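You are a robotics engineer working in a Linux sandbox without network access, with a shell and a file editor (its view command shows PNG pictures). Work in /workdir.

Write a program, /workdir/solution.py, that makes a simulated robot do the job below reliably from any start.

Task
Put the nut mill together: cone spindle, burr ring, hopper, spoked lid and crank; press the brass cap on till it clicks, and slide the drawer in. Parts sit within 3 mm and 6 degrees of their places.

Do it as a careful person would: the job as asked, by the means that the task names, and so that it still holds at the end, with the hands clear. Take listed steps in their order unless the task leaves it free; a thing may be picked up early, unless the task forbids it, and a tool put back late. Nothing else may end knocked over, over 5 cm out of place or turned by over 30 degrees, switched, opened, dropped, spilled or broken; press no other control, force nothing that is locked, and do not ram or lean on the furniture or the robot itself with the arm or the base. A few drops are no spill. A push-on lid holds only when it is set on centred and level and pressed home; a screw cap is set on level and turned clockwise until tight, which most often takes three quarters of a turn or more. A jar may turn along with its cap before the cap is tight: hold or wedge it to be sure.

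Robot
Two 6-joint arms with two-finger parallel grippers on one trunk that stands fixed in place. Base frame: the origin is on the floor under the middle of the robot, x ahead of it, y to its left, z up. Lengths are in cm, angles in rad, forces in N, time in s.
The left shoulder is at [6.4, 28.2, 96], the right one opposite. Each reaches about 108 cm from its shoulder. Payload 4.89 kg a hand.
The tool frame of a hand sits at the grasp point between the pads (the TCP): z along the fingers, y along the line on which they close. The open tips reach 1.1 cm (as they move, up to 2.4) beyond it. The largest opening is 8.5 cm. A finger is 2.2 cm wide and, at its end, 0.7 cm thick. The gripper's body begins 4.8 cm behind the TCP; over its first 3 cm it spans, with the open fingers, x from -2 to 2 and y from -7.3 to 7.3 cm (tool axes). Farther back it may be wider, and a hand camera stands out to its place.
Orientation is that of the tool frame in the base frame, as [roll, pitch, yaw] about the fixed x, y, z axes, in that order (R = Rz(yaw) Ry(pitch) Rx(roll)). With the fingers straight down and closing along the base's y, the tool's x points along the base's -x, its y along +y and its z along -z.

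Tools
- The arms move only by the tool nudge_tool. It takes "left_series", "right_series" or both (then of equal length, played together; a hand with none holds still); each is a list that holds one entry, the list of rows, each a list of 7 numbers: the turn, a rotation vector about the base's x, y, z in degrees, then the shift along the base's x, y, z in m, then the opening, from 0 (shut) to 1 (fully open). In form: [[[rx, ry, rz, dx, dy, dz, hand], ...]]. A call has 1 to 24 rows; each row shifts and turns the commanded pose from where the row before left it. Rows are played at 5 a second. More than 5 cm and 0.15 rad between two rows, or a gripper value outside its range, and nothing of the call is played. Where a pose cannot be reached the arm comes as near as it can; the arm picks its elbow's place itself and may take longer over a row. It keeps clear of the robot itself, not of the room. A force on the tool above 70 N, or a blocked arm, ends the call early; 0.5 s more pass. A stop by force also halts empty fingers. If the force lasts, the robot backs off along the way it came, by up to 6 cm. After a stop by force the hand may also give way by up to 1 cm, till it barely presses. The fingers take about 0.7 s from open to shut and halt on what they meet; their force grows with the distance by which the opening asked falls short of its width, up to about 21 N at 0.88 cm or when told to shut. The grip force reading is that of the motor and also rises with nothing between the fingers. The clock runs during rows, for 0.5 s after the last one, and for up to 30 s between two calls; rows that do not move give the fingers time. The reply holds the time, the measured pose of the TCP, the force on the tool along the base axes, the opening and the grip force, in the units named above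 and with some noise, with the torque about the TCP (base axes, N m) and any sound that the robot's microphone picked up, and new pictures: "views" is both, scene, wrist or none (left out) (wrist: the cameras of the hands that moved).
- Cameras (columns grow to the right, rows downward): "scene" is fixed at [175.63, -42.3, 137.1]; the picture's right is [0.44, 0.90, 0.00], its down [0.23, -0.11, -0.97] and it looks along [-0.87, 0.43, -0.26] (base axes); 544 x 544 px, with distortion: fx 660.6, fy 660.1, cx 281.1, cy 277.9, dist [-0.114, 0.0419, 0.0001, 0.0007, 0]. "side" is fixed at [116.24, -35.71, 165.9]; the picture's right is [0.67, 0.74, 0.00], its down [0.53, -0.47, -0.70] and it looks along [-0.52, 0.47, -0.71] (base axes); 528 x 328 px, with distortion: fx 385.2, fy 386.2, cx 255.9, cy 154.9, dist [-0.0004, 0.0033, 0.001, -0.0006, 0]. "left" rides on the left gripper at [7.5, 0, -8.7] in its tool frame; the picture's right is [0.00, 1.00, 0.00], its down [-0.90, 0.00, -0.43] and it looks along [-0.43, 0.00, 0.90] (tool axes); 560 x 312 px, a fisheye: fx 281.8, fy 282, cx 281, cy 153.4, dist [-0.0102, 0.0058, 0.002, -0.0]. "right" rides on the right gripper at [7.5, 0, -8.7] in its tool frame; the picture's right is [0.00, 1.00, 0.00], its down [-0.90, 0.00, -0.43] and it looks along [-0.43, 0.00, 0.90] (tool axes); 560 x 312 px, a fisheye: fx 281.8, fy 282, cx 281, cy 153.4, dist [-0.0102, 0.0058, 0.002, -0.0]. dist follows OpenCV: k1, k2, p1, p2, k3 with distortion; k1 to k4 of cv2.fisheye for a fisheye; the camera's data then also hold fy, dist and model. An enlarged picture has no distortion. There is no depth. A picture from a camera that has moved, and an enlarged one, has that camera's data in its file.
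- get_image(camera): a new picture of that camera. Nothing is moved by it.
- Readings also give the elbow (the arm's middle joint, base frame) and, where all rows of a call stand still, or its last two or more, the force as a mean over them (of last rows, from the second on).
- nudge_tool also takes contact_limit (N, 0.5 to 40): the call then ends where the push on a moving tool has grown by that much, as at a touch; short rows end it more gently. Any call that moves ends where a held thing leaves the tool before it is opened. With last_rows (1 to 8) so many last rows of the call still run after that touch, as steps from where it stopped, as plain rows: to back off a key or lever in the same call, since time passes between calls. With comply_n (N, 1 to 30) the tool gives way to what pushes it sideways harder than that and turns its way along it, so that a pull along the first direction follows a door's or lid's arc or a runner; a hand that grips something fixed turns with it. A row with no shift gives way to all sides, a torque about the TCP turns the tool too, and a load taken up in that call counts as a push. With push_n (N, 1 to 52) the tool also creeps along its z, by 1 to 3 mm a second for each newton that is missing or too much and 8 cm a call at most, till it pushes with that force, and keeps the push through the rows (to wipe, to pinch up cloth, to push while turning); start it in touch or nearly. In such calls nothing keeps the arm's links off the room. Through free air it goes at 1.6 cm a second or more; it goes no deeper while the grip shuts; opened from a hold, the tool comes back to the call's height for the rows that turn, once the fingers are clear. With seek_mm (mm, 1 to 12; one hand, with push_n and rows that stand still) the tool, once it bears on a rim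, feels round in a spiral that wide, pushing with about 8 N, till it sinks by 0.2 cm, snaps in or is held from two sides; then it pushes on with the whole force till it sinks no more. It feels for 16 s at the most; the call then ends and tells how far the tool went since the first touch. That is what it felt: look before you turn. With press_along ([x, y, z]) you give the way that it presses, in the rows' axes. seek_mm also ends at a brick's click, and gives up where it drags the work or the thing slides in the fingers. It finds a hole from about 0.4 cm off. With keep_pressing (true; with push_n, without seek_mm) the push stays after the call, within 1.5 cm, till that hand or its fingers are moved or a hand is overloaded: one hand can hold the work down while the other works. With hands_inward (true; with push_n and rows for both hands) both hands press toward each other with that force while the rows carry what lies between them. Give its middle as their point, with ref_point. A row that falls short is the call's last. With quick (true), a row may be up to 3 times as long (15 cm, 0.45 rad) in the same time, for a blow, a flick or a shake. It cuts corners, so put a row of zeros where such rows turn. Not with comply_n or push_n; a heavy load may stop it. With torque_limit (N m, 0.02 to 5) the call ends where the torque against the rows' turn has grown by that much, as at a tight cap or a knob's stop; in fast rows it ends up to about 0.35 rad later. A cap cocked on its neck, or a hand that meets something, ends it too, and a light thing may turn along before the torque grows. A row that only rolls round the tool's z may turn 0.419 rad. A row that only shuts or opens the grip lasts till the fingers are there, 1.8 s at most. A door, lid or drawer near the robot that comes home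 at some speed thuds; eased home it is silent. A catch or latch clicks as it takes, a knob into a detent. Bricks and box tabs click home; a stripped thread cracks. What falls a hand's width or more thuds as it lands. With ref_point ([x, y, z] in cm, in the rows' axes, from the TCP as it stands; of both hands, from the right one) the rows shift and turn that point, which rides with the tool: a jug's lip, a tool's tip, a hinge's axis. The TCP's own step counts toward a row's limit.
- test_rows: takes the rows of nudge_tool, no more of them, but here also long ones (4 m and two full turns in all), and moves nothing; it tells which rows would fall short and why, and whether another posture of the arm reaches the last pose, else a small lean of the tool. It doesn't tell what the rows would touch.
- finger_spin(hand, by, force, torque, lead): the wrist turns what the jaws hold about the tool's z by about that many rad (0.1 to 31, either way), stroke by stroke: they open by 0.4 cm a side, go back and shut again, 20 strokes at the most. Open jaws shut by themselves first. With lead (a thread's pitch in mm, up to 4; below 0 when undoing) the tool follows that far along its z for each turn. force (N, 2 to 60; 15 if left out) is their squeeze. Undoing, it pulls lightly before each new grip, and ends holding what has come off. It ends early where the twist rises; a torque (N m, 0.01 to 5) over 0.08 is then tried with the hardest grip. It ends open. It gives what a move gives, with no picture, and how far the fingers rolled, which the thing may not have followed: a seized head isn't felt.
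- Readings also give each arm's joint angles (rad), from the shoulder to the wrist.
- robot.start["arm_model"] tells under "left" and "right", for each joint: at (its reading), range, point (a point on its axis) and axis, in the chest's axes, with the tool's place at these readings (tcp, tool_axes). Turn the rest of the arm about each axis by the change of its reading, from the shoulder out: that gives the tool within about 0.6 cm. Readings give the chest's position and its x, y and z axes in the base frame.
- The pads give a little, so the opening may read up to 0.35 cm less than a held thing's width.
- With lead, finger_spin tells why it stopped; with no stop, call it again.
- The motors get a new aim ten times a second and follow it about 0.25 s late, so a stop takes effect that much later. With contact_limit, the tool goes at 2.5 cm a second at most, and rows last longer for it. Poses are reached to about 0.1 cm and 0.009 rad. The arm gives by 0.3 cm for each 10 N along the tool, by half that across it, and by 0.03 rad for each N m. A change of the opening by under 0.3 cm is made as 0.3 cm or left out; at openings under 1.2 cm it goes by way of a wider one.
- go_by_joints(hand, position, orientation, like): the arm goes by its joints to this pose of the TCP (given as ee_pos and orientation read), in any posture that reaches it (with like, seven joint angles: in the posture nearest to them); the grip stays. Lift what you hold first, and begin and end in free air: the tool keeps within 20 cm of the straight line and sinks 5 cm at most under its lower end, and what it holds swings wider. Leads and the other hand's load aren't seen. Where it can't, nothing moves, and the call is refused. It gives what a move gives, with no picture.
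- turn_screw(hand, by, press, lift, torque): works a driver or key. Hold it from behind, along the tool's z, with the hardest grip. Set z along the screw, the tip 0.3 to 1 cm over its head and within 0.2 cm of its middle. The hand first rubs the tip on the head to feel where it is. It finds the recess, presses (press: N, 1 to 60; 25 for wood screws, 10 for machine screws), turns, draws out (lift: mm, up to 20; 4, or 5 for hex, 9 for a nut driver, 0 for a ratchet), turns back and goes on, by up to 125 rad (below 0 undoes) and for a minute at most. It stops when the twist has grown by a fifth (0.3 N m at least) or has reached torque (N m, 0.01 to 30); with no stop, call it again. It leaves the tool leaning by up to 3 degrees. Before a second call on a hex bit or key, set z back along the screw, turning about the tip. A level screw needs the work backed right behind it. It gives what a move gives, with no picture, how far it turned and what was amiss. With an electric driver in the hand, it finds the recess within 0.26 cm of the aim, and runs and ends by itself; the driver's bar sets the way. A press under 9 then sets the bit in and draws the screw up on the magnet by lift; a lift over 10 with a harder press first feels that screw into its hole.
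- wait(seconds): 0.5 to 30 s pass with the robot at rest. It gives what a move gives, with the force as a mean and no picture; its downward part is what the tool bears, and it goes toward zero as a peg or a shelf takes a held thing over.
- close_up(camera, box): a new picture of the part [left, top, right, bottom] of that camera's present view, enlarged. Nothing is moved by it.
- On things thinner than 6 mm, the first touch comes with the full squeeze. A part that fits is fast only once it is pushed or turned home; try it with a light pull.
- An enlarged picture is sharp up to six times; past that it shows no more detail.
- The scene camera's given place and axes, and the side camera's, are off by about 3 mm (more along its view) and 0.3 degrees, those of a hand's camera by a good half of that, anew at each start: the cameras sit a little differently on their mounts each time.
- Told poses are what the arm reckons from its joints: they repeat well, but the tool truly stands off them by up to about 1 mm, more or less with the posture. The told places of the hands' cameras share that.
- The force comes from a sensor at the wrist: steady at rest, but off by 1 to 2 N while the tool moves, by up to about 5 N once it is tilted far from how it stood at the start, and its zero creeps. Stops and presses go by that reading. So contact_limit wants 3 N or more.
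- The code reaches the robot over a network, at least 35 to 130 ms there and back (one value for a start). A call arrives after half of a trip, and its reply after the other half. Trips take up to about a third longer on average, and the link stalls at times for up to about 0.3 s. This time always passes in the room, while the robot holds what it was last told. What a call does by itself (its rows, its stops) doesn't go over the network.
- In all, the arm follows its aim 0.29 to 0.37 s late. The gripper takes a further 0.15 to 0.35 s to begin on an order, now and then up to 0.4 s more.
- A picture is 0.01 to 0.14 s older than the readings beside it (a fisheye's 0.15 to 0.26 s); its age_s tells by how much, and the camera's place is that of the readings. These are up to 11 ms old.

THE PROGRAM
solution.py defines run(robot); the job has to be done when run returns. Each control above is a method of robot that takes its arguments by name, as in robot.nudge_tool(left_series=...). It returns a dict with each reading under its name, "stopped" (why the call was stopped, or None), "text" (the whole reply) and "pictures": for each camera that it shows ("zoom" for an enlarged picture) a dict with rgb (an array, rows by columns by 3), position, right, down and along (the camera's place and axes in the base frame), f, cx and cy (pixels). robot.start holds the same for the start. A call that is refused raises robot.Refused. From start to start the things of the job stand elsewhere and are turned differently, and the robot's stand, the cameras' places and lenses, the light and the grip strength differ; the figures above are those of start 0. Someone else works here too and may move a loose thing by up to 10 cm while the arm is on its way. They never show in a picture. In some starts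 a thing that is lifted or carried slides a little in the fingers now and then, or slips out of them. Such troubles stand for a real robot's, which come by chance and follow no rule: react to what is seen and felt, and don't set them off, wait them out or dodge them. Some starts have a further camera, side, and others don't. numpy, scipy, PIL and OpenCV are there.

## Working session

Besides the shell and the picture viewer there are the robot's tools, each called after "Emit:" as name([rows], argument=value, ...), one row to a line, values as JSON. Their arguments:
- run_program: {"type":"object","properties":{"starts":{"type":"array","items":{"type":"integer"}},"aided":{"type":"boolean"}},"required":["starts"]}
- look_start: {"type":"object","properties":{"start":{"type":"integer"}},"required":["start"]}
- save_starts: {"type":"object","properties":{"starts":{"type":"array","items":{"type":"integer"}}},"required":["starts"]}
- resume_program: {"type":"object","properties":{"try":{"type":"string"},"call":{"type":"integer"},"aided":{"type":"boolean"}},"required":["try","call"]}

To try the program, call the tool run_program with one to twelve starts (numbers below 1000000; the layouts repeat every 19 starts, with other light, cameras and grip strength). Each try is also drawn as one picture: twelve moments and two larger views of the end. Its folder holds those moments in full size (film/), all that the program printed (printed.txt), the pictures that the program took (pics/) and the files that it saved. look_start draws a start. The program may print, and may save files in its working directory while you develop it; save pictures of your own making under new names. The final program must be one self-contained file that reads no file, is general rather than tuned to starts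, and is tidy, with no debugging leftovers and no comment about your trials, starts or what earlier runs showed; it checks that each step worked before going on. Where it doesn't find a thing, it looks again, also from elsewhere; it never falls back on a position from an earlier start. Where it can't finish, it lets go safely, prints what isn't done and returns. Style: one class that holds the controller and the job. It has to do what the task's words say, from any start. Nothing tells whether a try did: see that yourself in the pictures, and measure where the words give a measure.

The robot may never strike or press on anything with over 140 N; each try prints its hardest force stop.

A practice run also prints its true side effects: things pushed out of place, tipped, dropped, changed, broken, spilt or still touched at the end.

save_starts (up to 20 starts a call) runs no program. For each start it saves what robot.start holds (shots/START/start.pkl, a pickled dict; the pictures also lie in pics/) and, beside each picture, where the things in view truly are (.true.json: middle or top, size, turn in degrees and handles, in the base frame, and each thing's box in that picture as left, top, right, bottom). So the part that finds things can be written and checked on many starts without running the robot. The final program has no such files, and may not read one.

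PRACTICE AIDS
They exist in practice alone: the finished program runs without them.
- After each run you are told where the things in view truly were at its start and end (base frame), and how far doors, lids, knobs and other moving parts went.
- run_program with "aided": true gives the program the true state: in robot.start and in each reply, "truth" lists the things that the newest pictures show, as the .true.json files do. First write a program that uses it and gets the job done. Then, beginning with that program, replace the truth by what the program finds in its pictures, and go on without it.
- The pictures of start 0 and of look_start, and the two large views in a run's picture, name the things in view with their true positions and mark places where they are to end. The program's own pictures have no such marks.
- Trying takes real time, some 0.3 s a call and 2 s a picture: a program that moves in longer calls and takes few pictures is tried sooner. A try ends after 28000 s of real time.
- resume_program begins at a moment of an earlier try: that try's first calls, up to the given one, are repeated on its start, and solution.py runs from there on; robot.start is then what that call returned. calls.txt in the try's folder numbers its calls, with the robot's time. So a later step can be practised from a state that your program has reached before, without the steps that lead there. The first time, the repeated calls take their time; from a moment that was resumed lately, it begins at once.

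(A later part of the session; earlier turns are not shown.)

View /tmp/o.png

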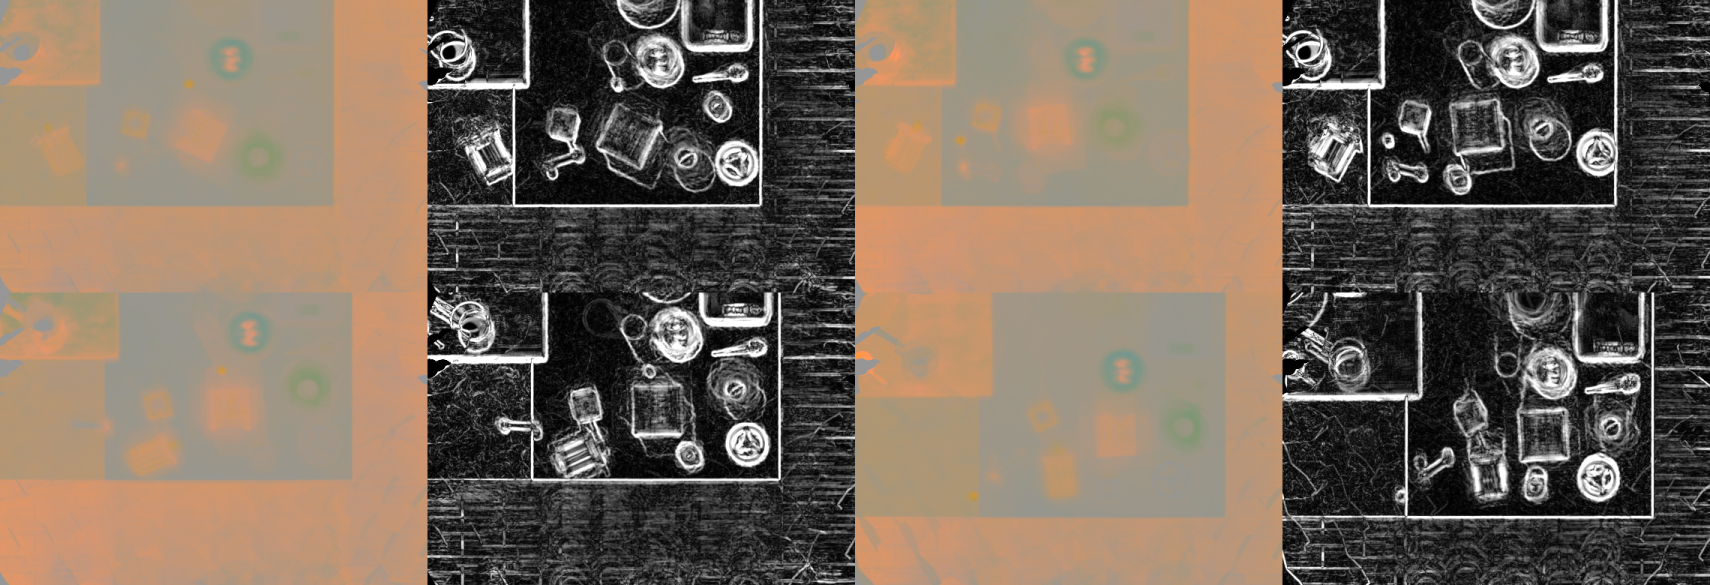

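View /tmp/o2.png

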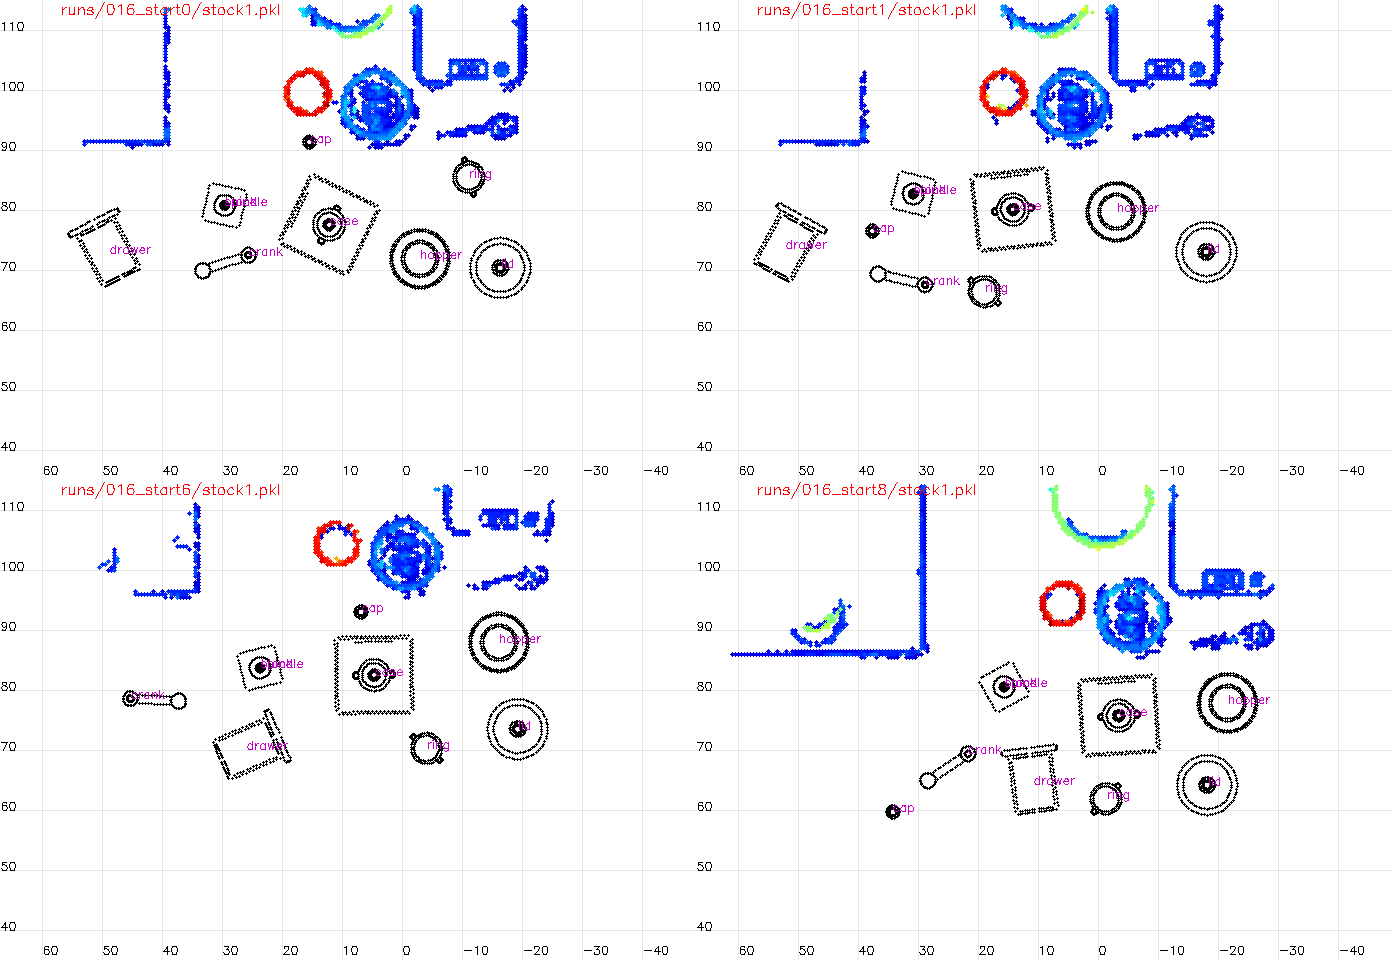

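```bash
cd /workdir && wc -l src/*.py dev/*.py && cat dev.sh mk.sh && cat src/a_geometry.py
```

```text
  301 src/a_geometry.py
  286 src/b_vision.py
  102 src/c_arm.py
  642 src/d_job.py
   55 dev/base.py
   28 dev/e1.py
   45 dev/e2.py
   40 dev/e3.py
   22 dev/e4.py
   35 dev/e5.py
   57 dev/trace.py
 1613 total
#!/bin/bash
cd /workdir; cat src/a_geometry.py src/b_vision.py src/c_arm.py src/d_job.py dev/trace.py "$@" > solution.py; python3 -c "exec(open('solution.py').read())"
#!/bin/bash
cat "$@" > /workdir/solution.py
"""Puts the nut mill together. Lengths are in cm, angles in degrees, forces in N.

The hand cameras find every part by matching a model of its edges. A part is measured again in
the fingers, next to its seat and by the same camera, so that the camera's own errors cancel.
"""
from collections import namedtuple
from functools import lru_cache

import cv2
import numpy as np
from scipy.ndimage import maximum_filter1d
from scipy.sparse.csgraph import connected_components
from scipy.spatial import cKDTree
from scipy.spatial.transform import Rotation

COUNTER = 90.0
UP = np.array([0.0, 0.0, 1.0])
SIDE = {"left": 1, "right": -1}


# ---------------------------------------------------------------- poses (4 x 4 matrices)

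def shift(x=0.0, y=0.0, z=0.0):
    pose = np.eye(4)
    pose[:3, 3] = x, y, z
    return pose


def turn(x=0.0, y=0.0, z=0.0):
    """The pose for a rotation vector."""
    pose = np.eye(4)
    pose[:3, :3] = Rotation.from_rotvec([x, y, z], degrees=True).as_matrix()
    return pose


def turn_between(start, end):
    return Rotation.from_matrix(end[:3, :3] @ start[:3, :3].T).as_rotvec(degrees=True)


def inverse(pose):
    return np.linalg.inv(pose)


def apply(pose, points):
    return np.asarray(points, float) @ pose[:3, :3].T + pose[:3, 3]


def wrap(angle, period=360.0):
    return (angle + period / 2) % period - period / 2


def bearing(vector):
    return np.degrees(np.arctan2(vector[1], vector[0]))


def lean(pose):
    return np.degrees(np.arccos(np.clip(pose[2, 2], -1, 1)))


def upright(pose):
    return shift(*pose[:3, 3]) @ turn(z=bearing(pose[:3, 0]))


def unit(vectors):
    return vectors / (np.linalg.norm(vectors, axis=-1, keepdims=True) + 1e-12)


# ---------------------------------------------------------------- models of the parts

Box = namedtuple("Box", "low high")
Lathe = namedtuple("Lathe", "profile frame")
Shape = namedtuple("Shape", "solids cuts edges flanks paint")

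# Colours as log(green / red), log(blue / green).
WALNUT, BEECH, BRASS = (-0.29, -0.23), (-0.19, -0.29), (-0.23, -0.68)
GREEN, STEEL = (0.13, -0.26), (-0.04, -0.06)


def box(x0, x1, y0, y1, z0, z1):
    return Box(np.array([x0, y0, z0]), np.array([x1, y1, z1]))


def lathe(*profile, frame=np.eye(4)):
    """A body of revolution about the frame's z, from its outline of (radius, height) pairs."""
    return Lathe(np.array(profile, float), frame)


def rod(radius, z0, z1, frame=np.eye(4)):
    return lathe((0, z0), (radius, z0), (radius, z1), (0, z1), frame=frame)


def circle(radius, z, frame=np.eye(4)):
    """Edge samples are rows of a point and its tangent."""
    angle = np.linspace(0, 2 * np.pi, int(16 + 10 * radius), endpoint=False)
    cos, sin, zero = np.cos(angle), np.sin(angle), np.zeros_like(angle)
    points = apply(frame, np.c_[radius * cos, radius * sin, zero + z])
    return np.c_[points, np.c_[-sin, cos, zero] @ frame[:3, :3].T]


def line(start, end):
    start, end = np.array(start, float), np.array(end, float)
    count = int(4 + 1.2 * np.linalg.norm(end - start))
    steps = (np.arange(count)[:, None] + 1.0) / (count + 1)
    return np.c_[start + steps * (end - start), np.tile(unit(end - start), (count, 1))]


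def mirrored(edges):
    return np.vstack([edges, edges * [1, -1, 1, 1, -1, 1]])


def chain(z, *corners):
    """Level edges through the corners, and their mirror image in y."""
    return mirrored(np.vstack([line((*a, z), (*b, z)) for a, b in zip(corners, corners[1:])]))


def pads(opening, tip):
    """The fingers' pale side faces, as the hand's camera sees them."""
    inner, outer, back = opening / 2 + 0.11, opening / 2 + 0.74, tip - 3.65
    edges = [line((1.1, y, tip - 0.4), (1.1, y, back)) for y in (inner, outer)]
    edges += [line((x, inner, z), (x, outer, z)) for x, z in ((1.1, back), (0.98, tip))]
    return Shape([box(-1, 1, inner, outer, back, tip - 0.2)], (), mirrored(np.vstack(edges)), (), ())


def square(half, z):
    side = line((half, -half, z), (half, half, z))
    return np.vstack([(side.reshape(-1, 3) @ turn(z=a)[:3, :3].T).reshape(-1, 6)
                      for a in (0, 90, 180, 270)])


def shape(solids, edges, paint, flanks=(), cuts=()):
    """flanks: lathes whose outline shows as an edge. paint: (edge samples, colour) pairs."""
    spots = [np.c_[where[:, :3], np.tile(colour, (len(where), 1))] for where, colour in paint]
    return Shape(solids, cuts, np.vstack(edges), flanks, np.vstack(spots))


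CRANK_KNOB = shift(x=8.0)
DRAWER_KNOB = shift(6.17, 0, 2.2) @ turn(y=90)

# Each origin is under the part's axis or middle. The case's slot and the drawer's knob face +x.
SHAPES = {
    "case": shape(
        [box(-6.4, 6.4, -6.4, 6.4, 0, 0.7), box(-5.55, 5.55, -5.55, 5.55, 0.7, 7.4),
         box(-6.08, 6.08, -6.08, 6.08, 7.4, 8.5)],
        [square(6.08, 8.5), circle(2.67, 8.5), circle(2, 7.3), circle(0.91, 6.45),
         circle(0.55, 6.45), square(6.44, 0.68), line((5.55, -3.6, 4.82), (5.55, 3.6, 4.82)),
         chain(8.5, (0.48, 2.6), (0.48, 3.41), (-0.48, 3.41), (-0.48, 2.6))],
        [(square(4.5, 8.5), WALNUT), (line((5.55, -2.8, 5.8), (5.55, 2.8, 5.8)), BRASS),
         (line((-5.55, -2.8, 5.8), (-5.55, 2.8, 5.8)), WALNUT)],
        cuts=[rod(2.67, 7.3, 20), rod(2, 6.45, 20), box(-0.48, 0.48, -3.41, 3.41, 7.3, 20),
              box(-4.6, 20, -3.75, 3.75, 0.7, 4.82)]),
    "block": shape(
        [box(-3.18, 3.18, -3.18, 3.18, 0, 1.8)], [square(3.18, 1.8)], [(square(2.6, 1.8), BEECH)]),
    "spindle": shape(
        [rod(0.39, 0, 1.3), lathe((0, 1.3), (1.75, 1.3), (1.75, 1.42), (0.7, 4.6), (0, 4.6)),
         rod(0.6, 4.6, 10.95), box(-0.39, 0.39, -0.39, 0.39, 10.95, 12.4),
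         lathe((0, 12.4), (0.35, 12.4), (0.35, 13.13), (0.25, 13.25), (0, 13.25))],
        [circle(1.75, 1.42), circle(0.7, 4.6), circle(0.6, 10.95), square(0.39, 12.4),
         circle(0.35, 13.13), circle(0.25, 13.25)],
        [(circle(1.25, 3), STEEL)],
        flanks=[lathe((1.75, 1.42), (0.7, 4.6)), lathe((0.6, 4.6), (0.6, 10.95)),
                lathe((0.35, 12.4), (0.35, 13.13))]),
    "ring": shape(
        [lathe((1.8, 0), (2.58, 0), (2.58, 2.28), (2.46, 2.4), (2.1, 2.4), (1.5, 0.9)),
         box(-0.37, 0.37, 2, 3.29, 0, 1.06), box(-0.37, 0.37, -3.29, -2, 0, 1.06)],
        [circle(2.585, 2.28), circle(2.1, 2.4), circle(2.58, 0),
         chain(1.06, (0.375, 2.55), (0.375, 3.29), (-0.375, 3.29), (-0.375, 2.55))],
        [(circle(2.3, 2.4), STEEL)],
        flanks=[lathe((2.58, 0), (2.58, 2.28))]),
    "hopper": shape(
        [lathe((2.66, 0), (3.03, 0), (3.03, 1.15), (4.95, 4.28), (4.95, 5.5), (4.68, 5.5),
               (4.6, 5.4), (4.6, 4.3), (2.66, 1.2))],
        [circle(4.955, 5.5), circle(4.68, 5.5), circle(2.66, 1.2), circle(2.66, 0.13),
         circle(4.95, 4.28), circle(4.6, 4.3), circle(3.03, 0)],
        [(circle(3.7, 3), GREEN), (circle(4.8, 5.5), GREEN)],
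        flanks=[lathe((3.03, 1.15), (4.95, 4.28))]),
    "lid": shape(
        [lathe((4, 0), (4.35, 0), (4.52, 0.3), (4.52, 0.75), (5, 0.75), (5, 1.1), (4, 1.1)),
         lathe((0.65, 0), (1.3, 0), (1.3, 2.6), (0.84, 2.6), (0.65, 2.42))],
        [circle(5, 1.1), circle(5, 0.75), circle(4, 1.1), circle(4, 0), circle(1.3, 2.6),
         circle(0.84, 2.6), circle(0.65, 2.42)],
        [(circle(4.5, 1.1), STEEL)],
        flanks=[lathe((1.3, 1.1), (1.3, 2.6))]),
    "crank": shape(
        [rod(1.21, 0, 1.48), box(0, 8.7, -0.7, 0.7, 0, 0.5),
         lathe((0, 0.5), (0.7, 0.5), (1.25, 2), (1.25, 3), (0.7, 4), (0, 4), frame=CRANK_KNOB)],
        [circle(1.21, 1.48), circle(1.21, 0.15), square(0.44, 1.48), chain(0.5, (1, 0.7), (7, 0.7)),
         circle(1.25, 2.5, CRANK_KNOB)],
        [(circle(0.6, 4, CRANK_KNOB), WALNUT), (line((1.5, 0, 0.5), (6, 0, 0.5)), STEEL)],
        flanks=[lathe((1.21, 0), (1.21, 1.48))],
        cuts=[box(-0.44, 0.44, -0.44, 0.44, -1, 2)]),
    "cap": shape(
        [lathe((0.36, 0), (1.05, 0), (1.05, 1.42), (0.6, 1.82), (0, 1.82), (0, 1), (0.36, 1))],
        [circle(1.05, 1.42), circle(0.6, 1.82), circle(1.05, 0.03)],
        [(circle(0.85, 1.6), BRASS)],
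        flanks=[lathe((1.05, 0), (1.05, 1.42))]),
    "drawer": shape(
        [box(-4.62, 5.22, -3.6, 3.6, 0, 3.5), box(5.22, 6.17, -4.6, 4.6, 0, 4.4),
         rod(0.4, 0, 0.8, DRAWER_KNOB), rod(0.9, 0.8, 2.2, DRAWER_KNOB)],
        [chain(3.5, (-4.62, 0), (-4.62, 3.6), (5.22, 3.6)),
         chain(3.5, (-4.15, 0), (-4.15, 3.12), (4.69, 3.12), (4.69, 0)),
         chain(4.4, (5.22, 0), (5.22, 4.6), (6.17, 4.6), (6.17, 0)),
         chain(0.05, (-4.62, 0), (-4.62, 3.6), (5.22, 3.6)), chain(0.1, (6.17, 0), (6.17, 4.6))],
        [(chain(3.5, (-4.4, 0), (-4.4, 3.4), (4.9, 3.4)), BEECH),
         (line((5.7, -4, 4.4), (5.7, 4, 4.4)), WALNUT), (line((7.1, 0, 3.1), (8, 0, 3.1)), BRASS)],
        flanks=[lathe((0.9, 0.9), (0.9, 1.9), frame=DRAWER_KNOB)],
        cuts=[box(-4.15, 4.69, -3.12, 3.12, 0.47, 20)]),
}


def solid_distance(solid, points):
    """Signed distance from a box or a lathe, below zero inside."""
    if isinstance(solid, Box):
        over = np.maximum(solid.low - points, points - solid.high)
        return np.linalg.norm(np.maximum(over, 0), axis=1) + np.minimum(over.max(axis=1), 0)
    local = apply(inverse(solid.frame), points)
    r, z = np.hypot(local[:, 0], local[:, 1]), local[:, 2]
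    nearest, inside = np.full(len(r), np.inf), np.zeros(len(r), bool)
    for (r0, z0), (r1, z1) in zip(solid.profile, np.roll(solid.profile, -1, axis=0)):
        if r0 or r1:
            dr, dz = r1 - r0, z1 - z0
            t = np.clip(((r - r0) * dr + (z - z0) * dz) / (dr * dr + dz * dz), 0, 1)
            nearest = np.minimum(nearest, np.hypot(r - r0 - t * dr, z - z0 - t * dz))
            if dz:
                inside ^= ((z0 > z) != (z1 > z)) & (r < r0 + (z - z0) * dr / dz)
    return np.where(inside, -nearest, nearest)


def bounds(model):
    corners = []
    for solid in model.solids:
        if isinstance(solid, Box):
            corners += [solid.low, solid.high]
        else:
            r, (z0, z1) = solid.profile[:, 0].max(), np.sort(solid.profile[:, 1])[[0, -1]]
            corners += list(apply(solid.frame, [(-r, -r, z0), (r, r, z1)]))
    return Box(np.min(corners, axis=0), np.max(corners, axis=0))


def skin(model):
    """Points about 1.5 cm apart on the edges of a part's solids."""
    points = []
    for solid in model.solids:
        if isinstance(solid, Box):
            ticks = [np.linspace(a, b, int((b - a) / 1.5) + 2) for a, b in zip(*solid)]
            grid = np.stack(np.meshgrid(*ticks), axis=-1).reshape(-1, 3)
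            points += list(grid[((grid == solid.low) | (grid == solid.high)).sum(axis=1) >= 2])
        else:
            points += [p for r, z in solid.profile if r for p in circle(r, z, solid.frame)[::3, :3]]
    return np.array(points)[np.unique(np.round(points), axis=0, return_index=True)[1]]


def distance(model, pose, points, within=0.0):
    """Signed distance from a part; farther off than `within`, that from the box around it."""
    local = apply(inverse(pose), np.reshape(points, (-1, 3)))
    result = solid_distance(bounds(model), local)
    near = result <= within
    if near.any():
        exact = np.min([solid_distance(solid, local[near]) for solid in model.solids], axis=0)
        for cut in model.cuts:
            exact = np.maximum(exact, -solid_distance(cut, local[near]))
        result[near] = exact
    return result.reshape(np.shape(points)[:-1])


def outline(flank, eye):
    """The two lines along which a cone or cylinder turns away from the eye."""
    x, y, z = apply(inverse(flank.frame), eye)
    (r0, z0), (r1, z1) = flank.profile
    cos = (r0 + (r1 - r0) * (z - z0) / (z1 - z0)) / (np.hypot(x, y) + 1e-9)
    lines = []
    if abs(cos) < 0.6:
        for angle in np.arctan2(y, x) + np.arccos(cos) * np.array([1, -1]):
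            ends = [(r * np.cos(angle), r * np.sin(angle), h) for r, h in flank.profile]
            lines.append(line(*apply(flank.frame, ends)))
    return lines


def unhidden(points, eye, bodies, balls=()):
    """Which points the eye sees past the (model, pose) bodies and the (x, y, z, radius) balls."""
    rays = unit(eye - points)
    steps = np.r_[0.12, 0.2, np.arange(0.3, 20, 0.2)]
    probes = points[:, None] + rays[:, None] * steps[:, None]
    beyond = steps > np.linalg.norm(eye - points, axis=1)[:, None]
    seen = np.ones(len(points), bool)
    for model, pose in bodies:
        seen[seen] = ((distance(model, pose, probes[seen]) > -0.02) | beyond[seen]).all(axis=1)
    if len(balls):
        to_ball = balls[None, :, :3] - points[:, None]
        along = np.maximum((to_ball * rays[:, None]).sum(axis=2), 0)
        miss = np.linalg.norm(to_ball - along[..., None] * rays[:, None], axis=2)
        seen &= (miss > balls[:, 3]).all(axis=1)
    return seen


def seen_edges(model, pose, eye, bodies=(), balls=()):
    """The edge samples, in the part's frame, that can be seen from the eye."""
    local_eye = apply(inverse(pose), eye)
    edges = np.vstack([model.edges] + [e for f in model.flanks for e in outline(f, local_eye)])
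    return edges[unhidden(apply(pose, edges[:, :3]), eye, [(model, pose), *bodies], balls)]
```

```bash
cd /workdir && cat src/b_vision.py src/c_arm.py
```

```text
# ---------------------------------------------------------------- measuring a part in pictures

# camera: its pose (x right, y down, z ahead). light: log of the colours. edges: per pixel, the
# edge's strength (0 to 1) times the cosine and sine of twice its normal's angle.
View = namedtuple("View", "camera focal centre light edges faint balls")
Fit = namedtuple("Fit", "pose support")


def make_view(picture, camera, balls):
    light = cv2.GaussianBlur(np.log(picture["rgb"].astype(np.float32) + 20), (0, 0), 1.1)
    gx, gy = (cv2.Sobel(light, cv2.CV_32F, *order, scale=1 / 8) for order in ((1, 0), (0, 1)))
    doubled = np.dstack([(gx * gx - gy * gy).mean(axis=2), (2 * gx * gy).mean(axis=2)])
    power = np.linalg.norm(doubled, axis=2, keepdims=True)
    faint = max(2.5 * np.sqrt(np.median(power)), 0.006)
    ahead = apply(inverse(camera), balls[:, :3])[:, 2] > balls[:, 3]
    return View(camera, picture["f"], np.array([picture["cx"], picture["cy"]]), light,
                (doubled / (power + faint ** 2)).astype(np.float32), faint, balls[ahead])


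def project(view, points):
    local = apply(inverse(view.camera), points)
    return view.centre + view.focal * local[..., :2] / np.maximum(local[..., 2:], 0.1)


def in_frame(view, pixels):
    return ((pixels > 4) & (pixels < np.array(view.light.shape[1::-1]) - 5)).all(axis=-1)


def sample(image, pixels, border=cv2.BORDER_CONSTANT):
    return cv2.remap(image, pixels.astype(np.float32), None, cv2.INTER_LINEAR, borderMode=border)


def chroma(light):
    return np.diff(light, axis=-1)


def colour_likeness(found, wanted):
    return np.exp(-((found - wanted) ** 2).sum(axis=-1) / (2 * 0.16 ** 2))


def moved(frame, change):
    """The motion for a shift and a turn along the frame's axes."""
    return frame @ shift(*change[:3]) @ turn(*change[3:]) @ inverse(frame)


def sight(view, edges, pose, frame):
    """Pixels and normals of edge samples, and how far each way of moving shifts them across."""
    points, tangents = apply(pose, edges[:, :3]), edges[:, 3:] @ pose[:3, :3].T
    pixels = project(view, points)
    normals = unit(project(view, points + 0.01 * tangents) - pixels) @ [[0, 1], [-1, 0]]
    slopes = [((project(view, apply(moved(frame, 0.01 * way), points)) - pixels) * normals).sum(1)
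              for way in np.eye(6)]
    return pixels, normals, np.transpose(slopes) / 0.01


def samples_in_view(model, pose, view, bodies):
    edges = seen_edges(model, pose, view.camera[:3, 3], bodies, view.balls)
    points = apply(pose, edges[:, :3])
    end_on = np.abs((unit(points - view.camera[:3, 3]) * (edges[:, 3:] @ pose[:3, :3].T)).sum(1))
    return edges[in_frame(view, project(view, points)) & (end_on < 0.97)]


def best_on_grid(pose, frame, reach, view, edges):
    """Tries a grid of changes up to `reach`. Returns the best one and the reach left after it."""
    _, normals, slopes = sight(view, edges, pose, frame)
    rate = np.percentile(np.abs(slopes), 95, axis=0) + 1e-6
    step = 2.0
    while np.prod(2 * np.round(rate * reach / step) + 1) > 9000:
        step *= 1.1
    counts = np.round(rate * reach / step).astype(int)
    axes = [np.arange(-n, n + 1) * step / r for n, r in zip(counts, rate)]
    changes = np.stack(np.meshgrid(*axes), axis=-1).reshape(-1, 6)
    turns = Rotation.from_rotvec(changes[:, 3:], degrees=True).as_matrix().transpose(0, 2, 1)
    local = inverse(frame) @ pose
    points = apply(local, edges[:, :3]) @ turns + changes[:, None, :3]
    pixels = project(view, apply(frame, points))
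    ahead = project(view, apply(frame, points + 0.01 * edges[:, 3:] @ local[:3, :3].T @ turns))
    tx, ty = np.moveaxis(unit(ahead - pixels), -1, 0)
    field = sample(cv2.GaussianBlur(view.edges, (0, 0), 0.45 * step), pixels)
    score = (field[..., 0] * (ty * ty - tx * tx) - field[..., 1] * 2 * tx * ty).mean(axis=1)
    score *= 1 - 0.1 * ((changes / (reach + 1e-6)) ** 2).sum(axis=1)
    return changes[score.argmax()], np.minimum(reach, 1.3 * step / rate)


def nearest_edges(view, pixels, normals, window):
    """For each sample, the offset of the likeliest edge along its normal, and its weight."""
    across = np.arange(-int(2.5 * window) - 2, int(2.5 * window) + 3)
    tangents = normals @ [[0, 1], [-1, 0]]
    middle = pixels[:, None] + normals[:, None] * across[:, None]
    profile = np.mean([sample(view.light, middle + tangents[:, None] * t, cv2.BORDER_REPLICATE)
                       for t in (-2, 0, 2)], axis=0)
    slope = np.sqrt((np.gradient(profile, axis=1) ** 2).mean(axis=2))
    before, here, after = slope[:, :-2], slope[:, 1:-1], slope[:, 2:]
    offsets = across[1:-1] + 0.5 * (after - before) / np.maximum(2 * here - before - after, 1e-6)
    weights = (here >= before) & (here > after)
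    weights = weights * here ** 2 / (here ** 2 + view.faint ** 2)
    weights *= np.exp(-0.5 * (offsets / window) ** 2)
    pick = np.arange(len(pixels)), (weights * here ** 0.3).argmax(axis=1)
    return np.clip(offsets[pick], across[0], across[-1]), weights[pick]


def refine(model, pose, views, spread, frame, bodies, change):
    """Draws the model onto the nearest edges, beginning with that change of its pose."""
    for slack in (3, 3, 2, 2, 1.4, 1.4, 1, 1, 1):
        now, about = moved(frame, change) @ pose, shift(*(frame[:3, :3] @ change[:3])) @ frame
        if slack in (3, 1.4):
            seen = [(view, samples_in_view(model, now, view, bodies)) for view in views]
            seen = [(view, edges) for view, edges in seen if len(edges) >= 12]
        if not seen:
            return Fit(pose, 0.0)
        normal, wish, found = np.diag(spread ** -2), -change / spread ** 2, []
        for view, edges in seen:
            pixels, normals, slopes = sight(view, edges, now, about)
            per_cm = np.median(np.linalg.norm(slopes[:, :3], axis=1))
            window = max(1.3, 0.025 * per_cm)
            offsets, weights = nearest_edges(view, pixels, normals, slack * window)
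            found.append(weights)
            weighted = slopes.T * weights * min(1, 60 / len(edges)) / window ** 2
            normal, wish = normal + weighted @ slopes, wish + weighted @ offsets
        change = change + np.linalg.solve(normal, wish)
    return Fit(moved(frame, change) @ pose, float(np.minimum(np.concatenate(found) / 0.6, 1).mean()))


def fit(model, pose, views, spread, frame=None, bodies=()):
    """Fits a part's pose to the edges in the views.

    spread: how far off the given pose may well be along and about the axes of `frame`, which is
    the part's own if left out. bodies: what else may hide it. The support is the share of the
    model's edges that is found in the pictures. A pose far off has to have clearly more of it.
    """
    frame = pose if frame is None else frame
    spread = np.array(spread, float) + 1e-4
    change, reach = np.zeros(6), 2.5 * spread
    near = refine(model, pose, views, spread, frame, bodies, change)
    for _ in range(2):
        now = moved(frame, change) @ pose
        edges = samples_in_view(model, now, views[0], bodies)
        if len(edges) < 12:
            return near
        step, reach = best_on_grid(now, shift(*(frame[:3, :3] @ change[:3])) @ frame, reach,
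                                   views[0], edges[::1 + len(edges) // 150])
        change += step
    far = refine(model, pose, views, spread, frame, bodies, change)
    return far if far.support > near.support + 0.03 else near


def paint_likeness(model, pose, views, bodies=()):
    """How well the part's colours agree with the views, from 0 to 1; None if none is seen."""
    points, found = apply(pose, model.paint[:, :3]), []
    for view in views:
        pixels = project(view, points)
        seen = in_frame(view, pixels)
        seen &= unhidden(points, view.camera[:3, 3], [(model, pose), *bodies], view.balls)
        colours = chroma(sample(view.light, pixels[None])[0])
        found += list(colour_likeness(colours, model.paint[:, 3:])[seen])
    return float(np.mean(found)) if found else None


# ---------------------------------------------------------------- finding things on the counter

CELL = 0.2
AREA = Box(np.array([36.0, -48.0]), np.array([114.0, 66.0]))
CELLS = tuple(np.round((AREA.high - AREA.low) / CELL).astype(int))
Layer = namedtuple("Layer", "edges colours counts")


def flatten(view, bodies):
    """A view from above, ready to be fused: its edges with their angles in the base frame, its
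    colours, and where neither the hand nor one of the bodies is in the way."""
    free = np.ones(view.light.shape[:2], np.float32)
    depths = apply(inverse(view.camera), view.balls[:, :3])[:, 2]
    for pixel, radius, depth in zip(project(view, view.balls[:, :3]), view.balls[:, 3], depths):
        cv2.circle(free, pixel.astype(int), int(1.15 * view.focal * radius / depth + 4), 0, -1)
    for model, pose in bodies:
        corners = np.stack(np.meshgrid(*zip(*bounds(model))), axis=-1).reshape(-1, 3)
        hull = cv2.convexHull(project(view, apply(pose, corners)).astype(np.int32))
        cv2.fillConvexPoly(free, hull, 0)
    angle = 2 * np.radians(bearing(view.camera[:3, 0]))
    to_base = np.float32([[np.cos(angle), np.sin(angle)], [np.sin(angle), -np.cos(angle)]])
    edges = cv2.GaussianBlur(view.edges, (0, 0), 1.0) @ to_base
    return view, np.dstack([edges, chroma(view.light)]) * free[..., None], free


def cell_grid(height):
    """Maps a cell's (column, row, 1) to its place. Below the counter, the cells grow with depth."""
    scale = max(1, 1 - height / 40)
    x, y = (AREA.low + AREA.high + scale * (AREA.low - AREA.high)) / 2
    return np.array([[scale * CELL, 0, x], [0, scale * CELL, y], [0, 0, COUNTER + height], [0, 0, 1]])


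def fuser(flat_views):
    """Gives a function that lays the views over each other at a height above the counter.
    Edges add up only at their true height."""
    @lru_cache(maxsize=None)
    def layer(height):
        sums, counts = np.zeros((*CELLS[::-1], 4), np.float32), np.zeros(CELLS[::-1], np.float32)
        for view, image, free in flat_views:
            lens = np.c_[view.focal * np.eye(3)[:, :2], [*view.centre, 1]]
            warp = lens @ inverse(view.camera)[:3] @ cell_grid(height)
            for source, total in ((image, sums), (free, counts)):
                total += cv2.warpPerspective(source, warp, CELLS,
                                             flags=cv2.INTER_LINEAR | cv2.WARP_INVERSE_MAP)
        return Layer(sums[..., :2] / (counts[..., None] + 0.3),
                     sums[..., 2:] / (counts[..., None] + 1e-3), counts)
    return layer


def search(layer, model, rest, yaws, count=5):
    """The likeliest poses of a part that lies as `rest` but for its place and yaw, with scores."""
    overhead = 500 * UP
    edges = seen_edges(model, rest, overhead)
    edges = edges[np.abs(edges[:, 3:] @ rest[2, :3]) < 0.7]
    paint = model.paint[unhidden(apply(rest, model.paint[:, :3]), overhead, [(model, rest)])]
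    edges, paint = edges[::1 + len(edges) // 110], paint[::1 + len(paint) // 24]
    (columns, rows), pad = CELLS, 75

    @lru_cache(maxsize=None)
    def edge_map(height, way):
        doubled = -np.float32([np.cos(way * np.pi / 6), np.sin(way * np.pi / 6)])
        return np.pad(layer(height).edges @ doubled, pad)

    @lru_cache(maxsize=None)
    def colour_map(height, wanted):
        return np.pad(colour_likeness(layer(height).colours, np.float32(wanted)), pad)

    def response(kind, point, key):
        j, i = pad + np.round(point[:2] / CELL).astype(int)
        return kind(round(2 * point[2]) / 2, key)[i:i + rows, j:j + columns]

    best, best_yaw = np.full((rows, columns), -1.0), np.zeros((rows, columns))
    for yaw in yaws:
        pose = turn(z=yaw) @ rest
        form, colour = np.zeros((2, rows, columns), np.float32)
        for point, tangent in zip(apply(pose, edges[:, :3]), edges[:, 3:] @ pose[:3, :3].T):
            form += response(edge_map, point, round(bearing(tangent) / 15) % 12)
        for point, wanted in zip(apply(pose, paint[:, :3]), paint[:, 3:]):
            colour += response(colour_map, point, tuple(wanted))
        score = form / len(edges) * (0.2 + 0.8 * colour / len(paint))
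        best_yaw[score > best] = yaw
        best = np.maximum(best, score)
    found = []
    for _ in range(count):
        i, j = np.unravel_index(best.argmax(), best.shape)
        place = AREA.low + CELL * np.array([j, i])
        found.append((best[i, j], shift(*place, COUNTER) @ turn(z=best_yaw[i, j]) @ rest))
        cv2.circle(best, (int(j), int(i)), int(2.5 / CELL), -1, -1)
    return found


def raised_points(flat_views, layer):
    """Points of whatever stands on the counter: edges on whose height several views agree."""
    heights = np.r_[-90, -60, -40, -25, -15, -8, -3, np.arange(0, 13, 0.5)]
    voxels = []
    for view, image, _ in flat_views:
        v, u = 2 * np.array(np.nonzero(np.linalg.norm(image[::2, ::2, :2], axis=2) > 0.3))
        if not 0 < len(u) < 32000:
            continue
        own = image[v, u, :2]
        rays = np.c_[(np.c_[u, v] - view.centre) / view.focal, u * 0 + 1] @ view.camera[:3, :3].T
        eye, scores, points = view.camera[:3, 3], [], []
        for height in heights:
            points.append(eye + rays * ((COUNTER + height - eye[2]) / rays[:, 2:]))
            grid = cell_grid(height)
            cells = ((points[-1][:, :2] - grid[:2, 2]) / grid[0, 0])[None]
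            count = sample(layer(height).counts, cells)[0]
            others = sample(layer(height).edges, cells)[0] * (count[:, None] + 0.3) - own
            scores.append((others * unit(own)).sum(axis=1) / (count + 0.5) * (count > 1.5))
        scores = np.array(scores)
        level = (scores - 0.006 * np.maximum(heights, 0)[:, None]).argmax(axis=0)
        pick = level, np.arange(len(u))
        apart = np.abs(heights[:, None] - heights[level]) > 2
        sure = (heights[level] >= 1) & (scores[pick] > 0.2)
        sure &= scores[pick] > 1.35 * (scores * apart).max(axis=0)
        voxels.append(np.unique(np.round(np.array(points)[pick][sure] / 0.5), axis=0) * 0.5)
    voxels, votes = np.unique(np.vstack(voxels), axis=0, return_counts=True)
    return voxels[votes >= 3]


def solid_things(points):
    """Drops specks and lone straight lines, which shadows, glints and the floor give rise to."""
    tree = cKDTree(points)
    count, labels = connected_components(tree.sparse_distance_matrix(tree, 1.3), directed=False)
    groups = [points[labels == label] for label in range(count)]
    return np.vstack([points[:0]] + [group for group in groups if len(group) >= 20
                                     and np.linalg.eigvalsh(np.cov(group[:, :2].T))[0] > 0.5 ** 2])

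# ---------------------------------------------------------------- the arm and the hand

ARM_BASE = np.array([6.0, 42.0, 96.0])
UPPER_ARM, FOREARM, WRIST_OFFSET, WRIST_LINK, HAND_LENGTH = 42.5, 39.2, 13.4, 10.0, 24.2
FULL_OPENING = 8.5
CAMERA_TILT = 25.5
CAMERA = shift(7.5, 0, -8.8) @ turn(y=-CAMERA_TILT) @ turn(z=90)


def hand_turn(heading, tilt):
    """Fingers down with the camera toward `heading`, then swung that way by `tilt`."""
    return turn(z=heading) @ turn(y=-tilt) @ turn(x=180)


def tip_reach(opening):
    """How far the fingertips stand out beyond the TCP."""
    return np.sqrt(5.7 ** 2 - (opening / 2 - 0.47) ** 2) - 3.23


def hand_balls(opening):
    """Balls (x, y, z, radius) in the tool frame that fill out the hand."""
    w, tip = opening / 2, tip_reach(opening)
    balls = [(x, w + 0.4, tip - z, 0.45) for x in (-0.7, 0, 0.7) for z in (0.4, 1.1, 1.9, 2.7, 3.5)]
    balls += [(x, w + 0.85, tip - z, 0.65) for x in (-0.35, 0.35) for z in (1.3, 2.4, 3.5)]
    for t in np.linspace(0, 1, 5):
        inner = np.array([w + 0.8, tip - 4.6]) * (1 - t) + np.array([1.3, -7.7]) * t
        outer = np.array([w + 1.8 + 3.6 * t, tip - 4.3 - 4.2 * t])
        if opening > 4:
            outer[0] -= (w - 2) * t
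        balls += [(x, *inner, 0.8) for x in (-1.2, 0, 1.2)] + [(x, *outer, 0.85) for x in (-0.6, 0.6)]
    balls += [(0, 1.9, -6.8, 2.0), (0, 4.3, -7.8, 1.5)]
    balls += [(x, -y, z, r) for x, y, z, r in balls]
    balls += [(0, 0, -6.8, 2.0), (8.0, 0, -9.9, 1.9), (5.3, 0, -11.0, 0.9)]
    return np.array(balls + [(0, 0, -z, 4.1) for z in (11.5, 15, 19, 23, 27)])


def posture(hand, tools):
    """For a stack of tool poses: the room left to the arm's limits, the bearing of the arm's
    plane, and balls along its wrist and forearm. The room is below zero out of reach."""
    base = ARM_BASE * [1, SIDE[hand], 1]
    x_axis, z_axis = tools[:, :3, 0], tools[:, :3, 2]
    wrist = tools[:, :3, 3] - HAND_LENGTH * z_axis - base
    out = np.maximum(np.hypot(wrist[:, 0], wrist[:, 1]), WRIST_OFFSET)
    swing = np.arctan2(wrist[:, 1], wrist[:, 0]) + SIDE[hand] * np.arcsin(WRIST_OFFSET / out)
    ahead = np.c_[np.cos(swing), np.sin(swing), 0 * swing]
    across = np.cross(UP, ahead)
    link = unit(np.cross(z_axis, across))
    end = wrist - WRIST_LINK * link + SIDE[hand] * WRIST_OFFSET * across
    span = np.linalg.norm(end, axis=1)
    cos = (UPPER_ARM ** 2 + span ** 2 - FOREARM ** 2) / (2 * UPPER_ARM * span)
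    rise = np.arctan2(end[:, 2], (end * ahead).sum(axis=1)) + np.arccos(np.clip(cos, -1, 1))
    elbow = UPPER_ARM * (np.cos(rise)[:, None] * ahead + np.sin(rise)[:, None] * UP)
    roll = np.degrees(np.arccos(np.clip(-(x_axis * link).sum(axis=1), -1, 1)))
    room = np.min([UPPER_ARM + FOREARM - 0.8 - span, span - 24, (171 - roll) / 3,
                   (0.85 - np.abs((z_axis * across).sum(axis=1))) * 40], axis=0)
    joint = wrist - WRIST_LINK * link
    centres = [wrist - link * t for t in (5, 10, 12)] + [(joint + end) / 2, end]
    centres += [end + (elbow - end) * t for t in (0.15, 0.3, 0.5)]
    centres = np.stack(centres, axis=1) + base
    return room, np.degrees(swing), np.concatenate([centres, 0 * centres[..., :1] + 4.6], axis=2)


def carried(tools, balls):
    """The balls' places for a stack of tool poses."""
    centres = balls[:, :3] @ tools[:, :3, :3].transpose(0, 2, 1) + tools[:, None, :3, 3]
    return np.concatenate([centres, 0 * centres[..., :1] + balls[:, 3:]], axis=2)


def between(hand, start, end, fractions):
    """Tool poses along a straight move that turns the way round that the wrist can go."""
    ends = np.array([start, end])
    swing = posture(hand, ends)[1] + 180
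    heading = swing + wrap(np.array([bearing(pose[:3, 1]) + 90 for pose in ends]) - swing)
    first, last = (turn(z=-h) @ pose for h, pose in zip(heading, ends))
    rest = turn_between(first, last)
    tools = np.array([turn(z=heading[0] + t * (heading[1] - heading[0])) @ turn(*rest * t) @ first
                      for t in fractions])
    tools[:, :3, 3] = start[:3, 3] + np.outer(fractions, end[:3, 3] - start[:3, 3])
    return tools


def straight(hand, start, end, step=3.0, angle=7.0):
    """The poses of a straight move in steps of at most the given size, without the start."""
    turns = Rotation.from_matrix(between(hand, start, end, np.linspace(0, 1, 9))[:, :3, :3])
    swept = 8 * np.degrees((turns[1:] * turns[:-1].inv()).magnitude().max())
    count = int(max(np.linalg.norm(end[:3, 3] - start[:3, 3]) / step, swept / angle)) + 1
    return between(hand, start, end, np.arange(1, count + 1) / count)


def raised(pose, *heights):
    return np.array([shift(z=height) @ pose for height in heights])


def lifted(hand, pose, level):
    """The pose raised to the level, and drawn in if the arm would not reach it there."""
    if level <= pose[2, 3]:
        return pose
    inward = unit((ARM_BASE * [1, SIDE[hand], 1] - pose[:3, 3]) * [1, 1, 0])
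    tops = np.array([shift(*(inward * d + UP * (level - pose[2, 3]))) @ pose for d in range(12)])
    return tops[np.minimum(posture(hand, tops)[0], 1.0).argmax()]
```

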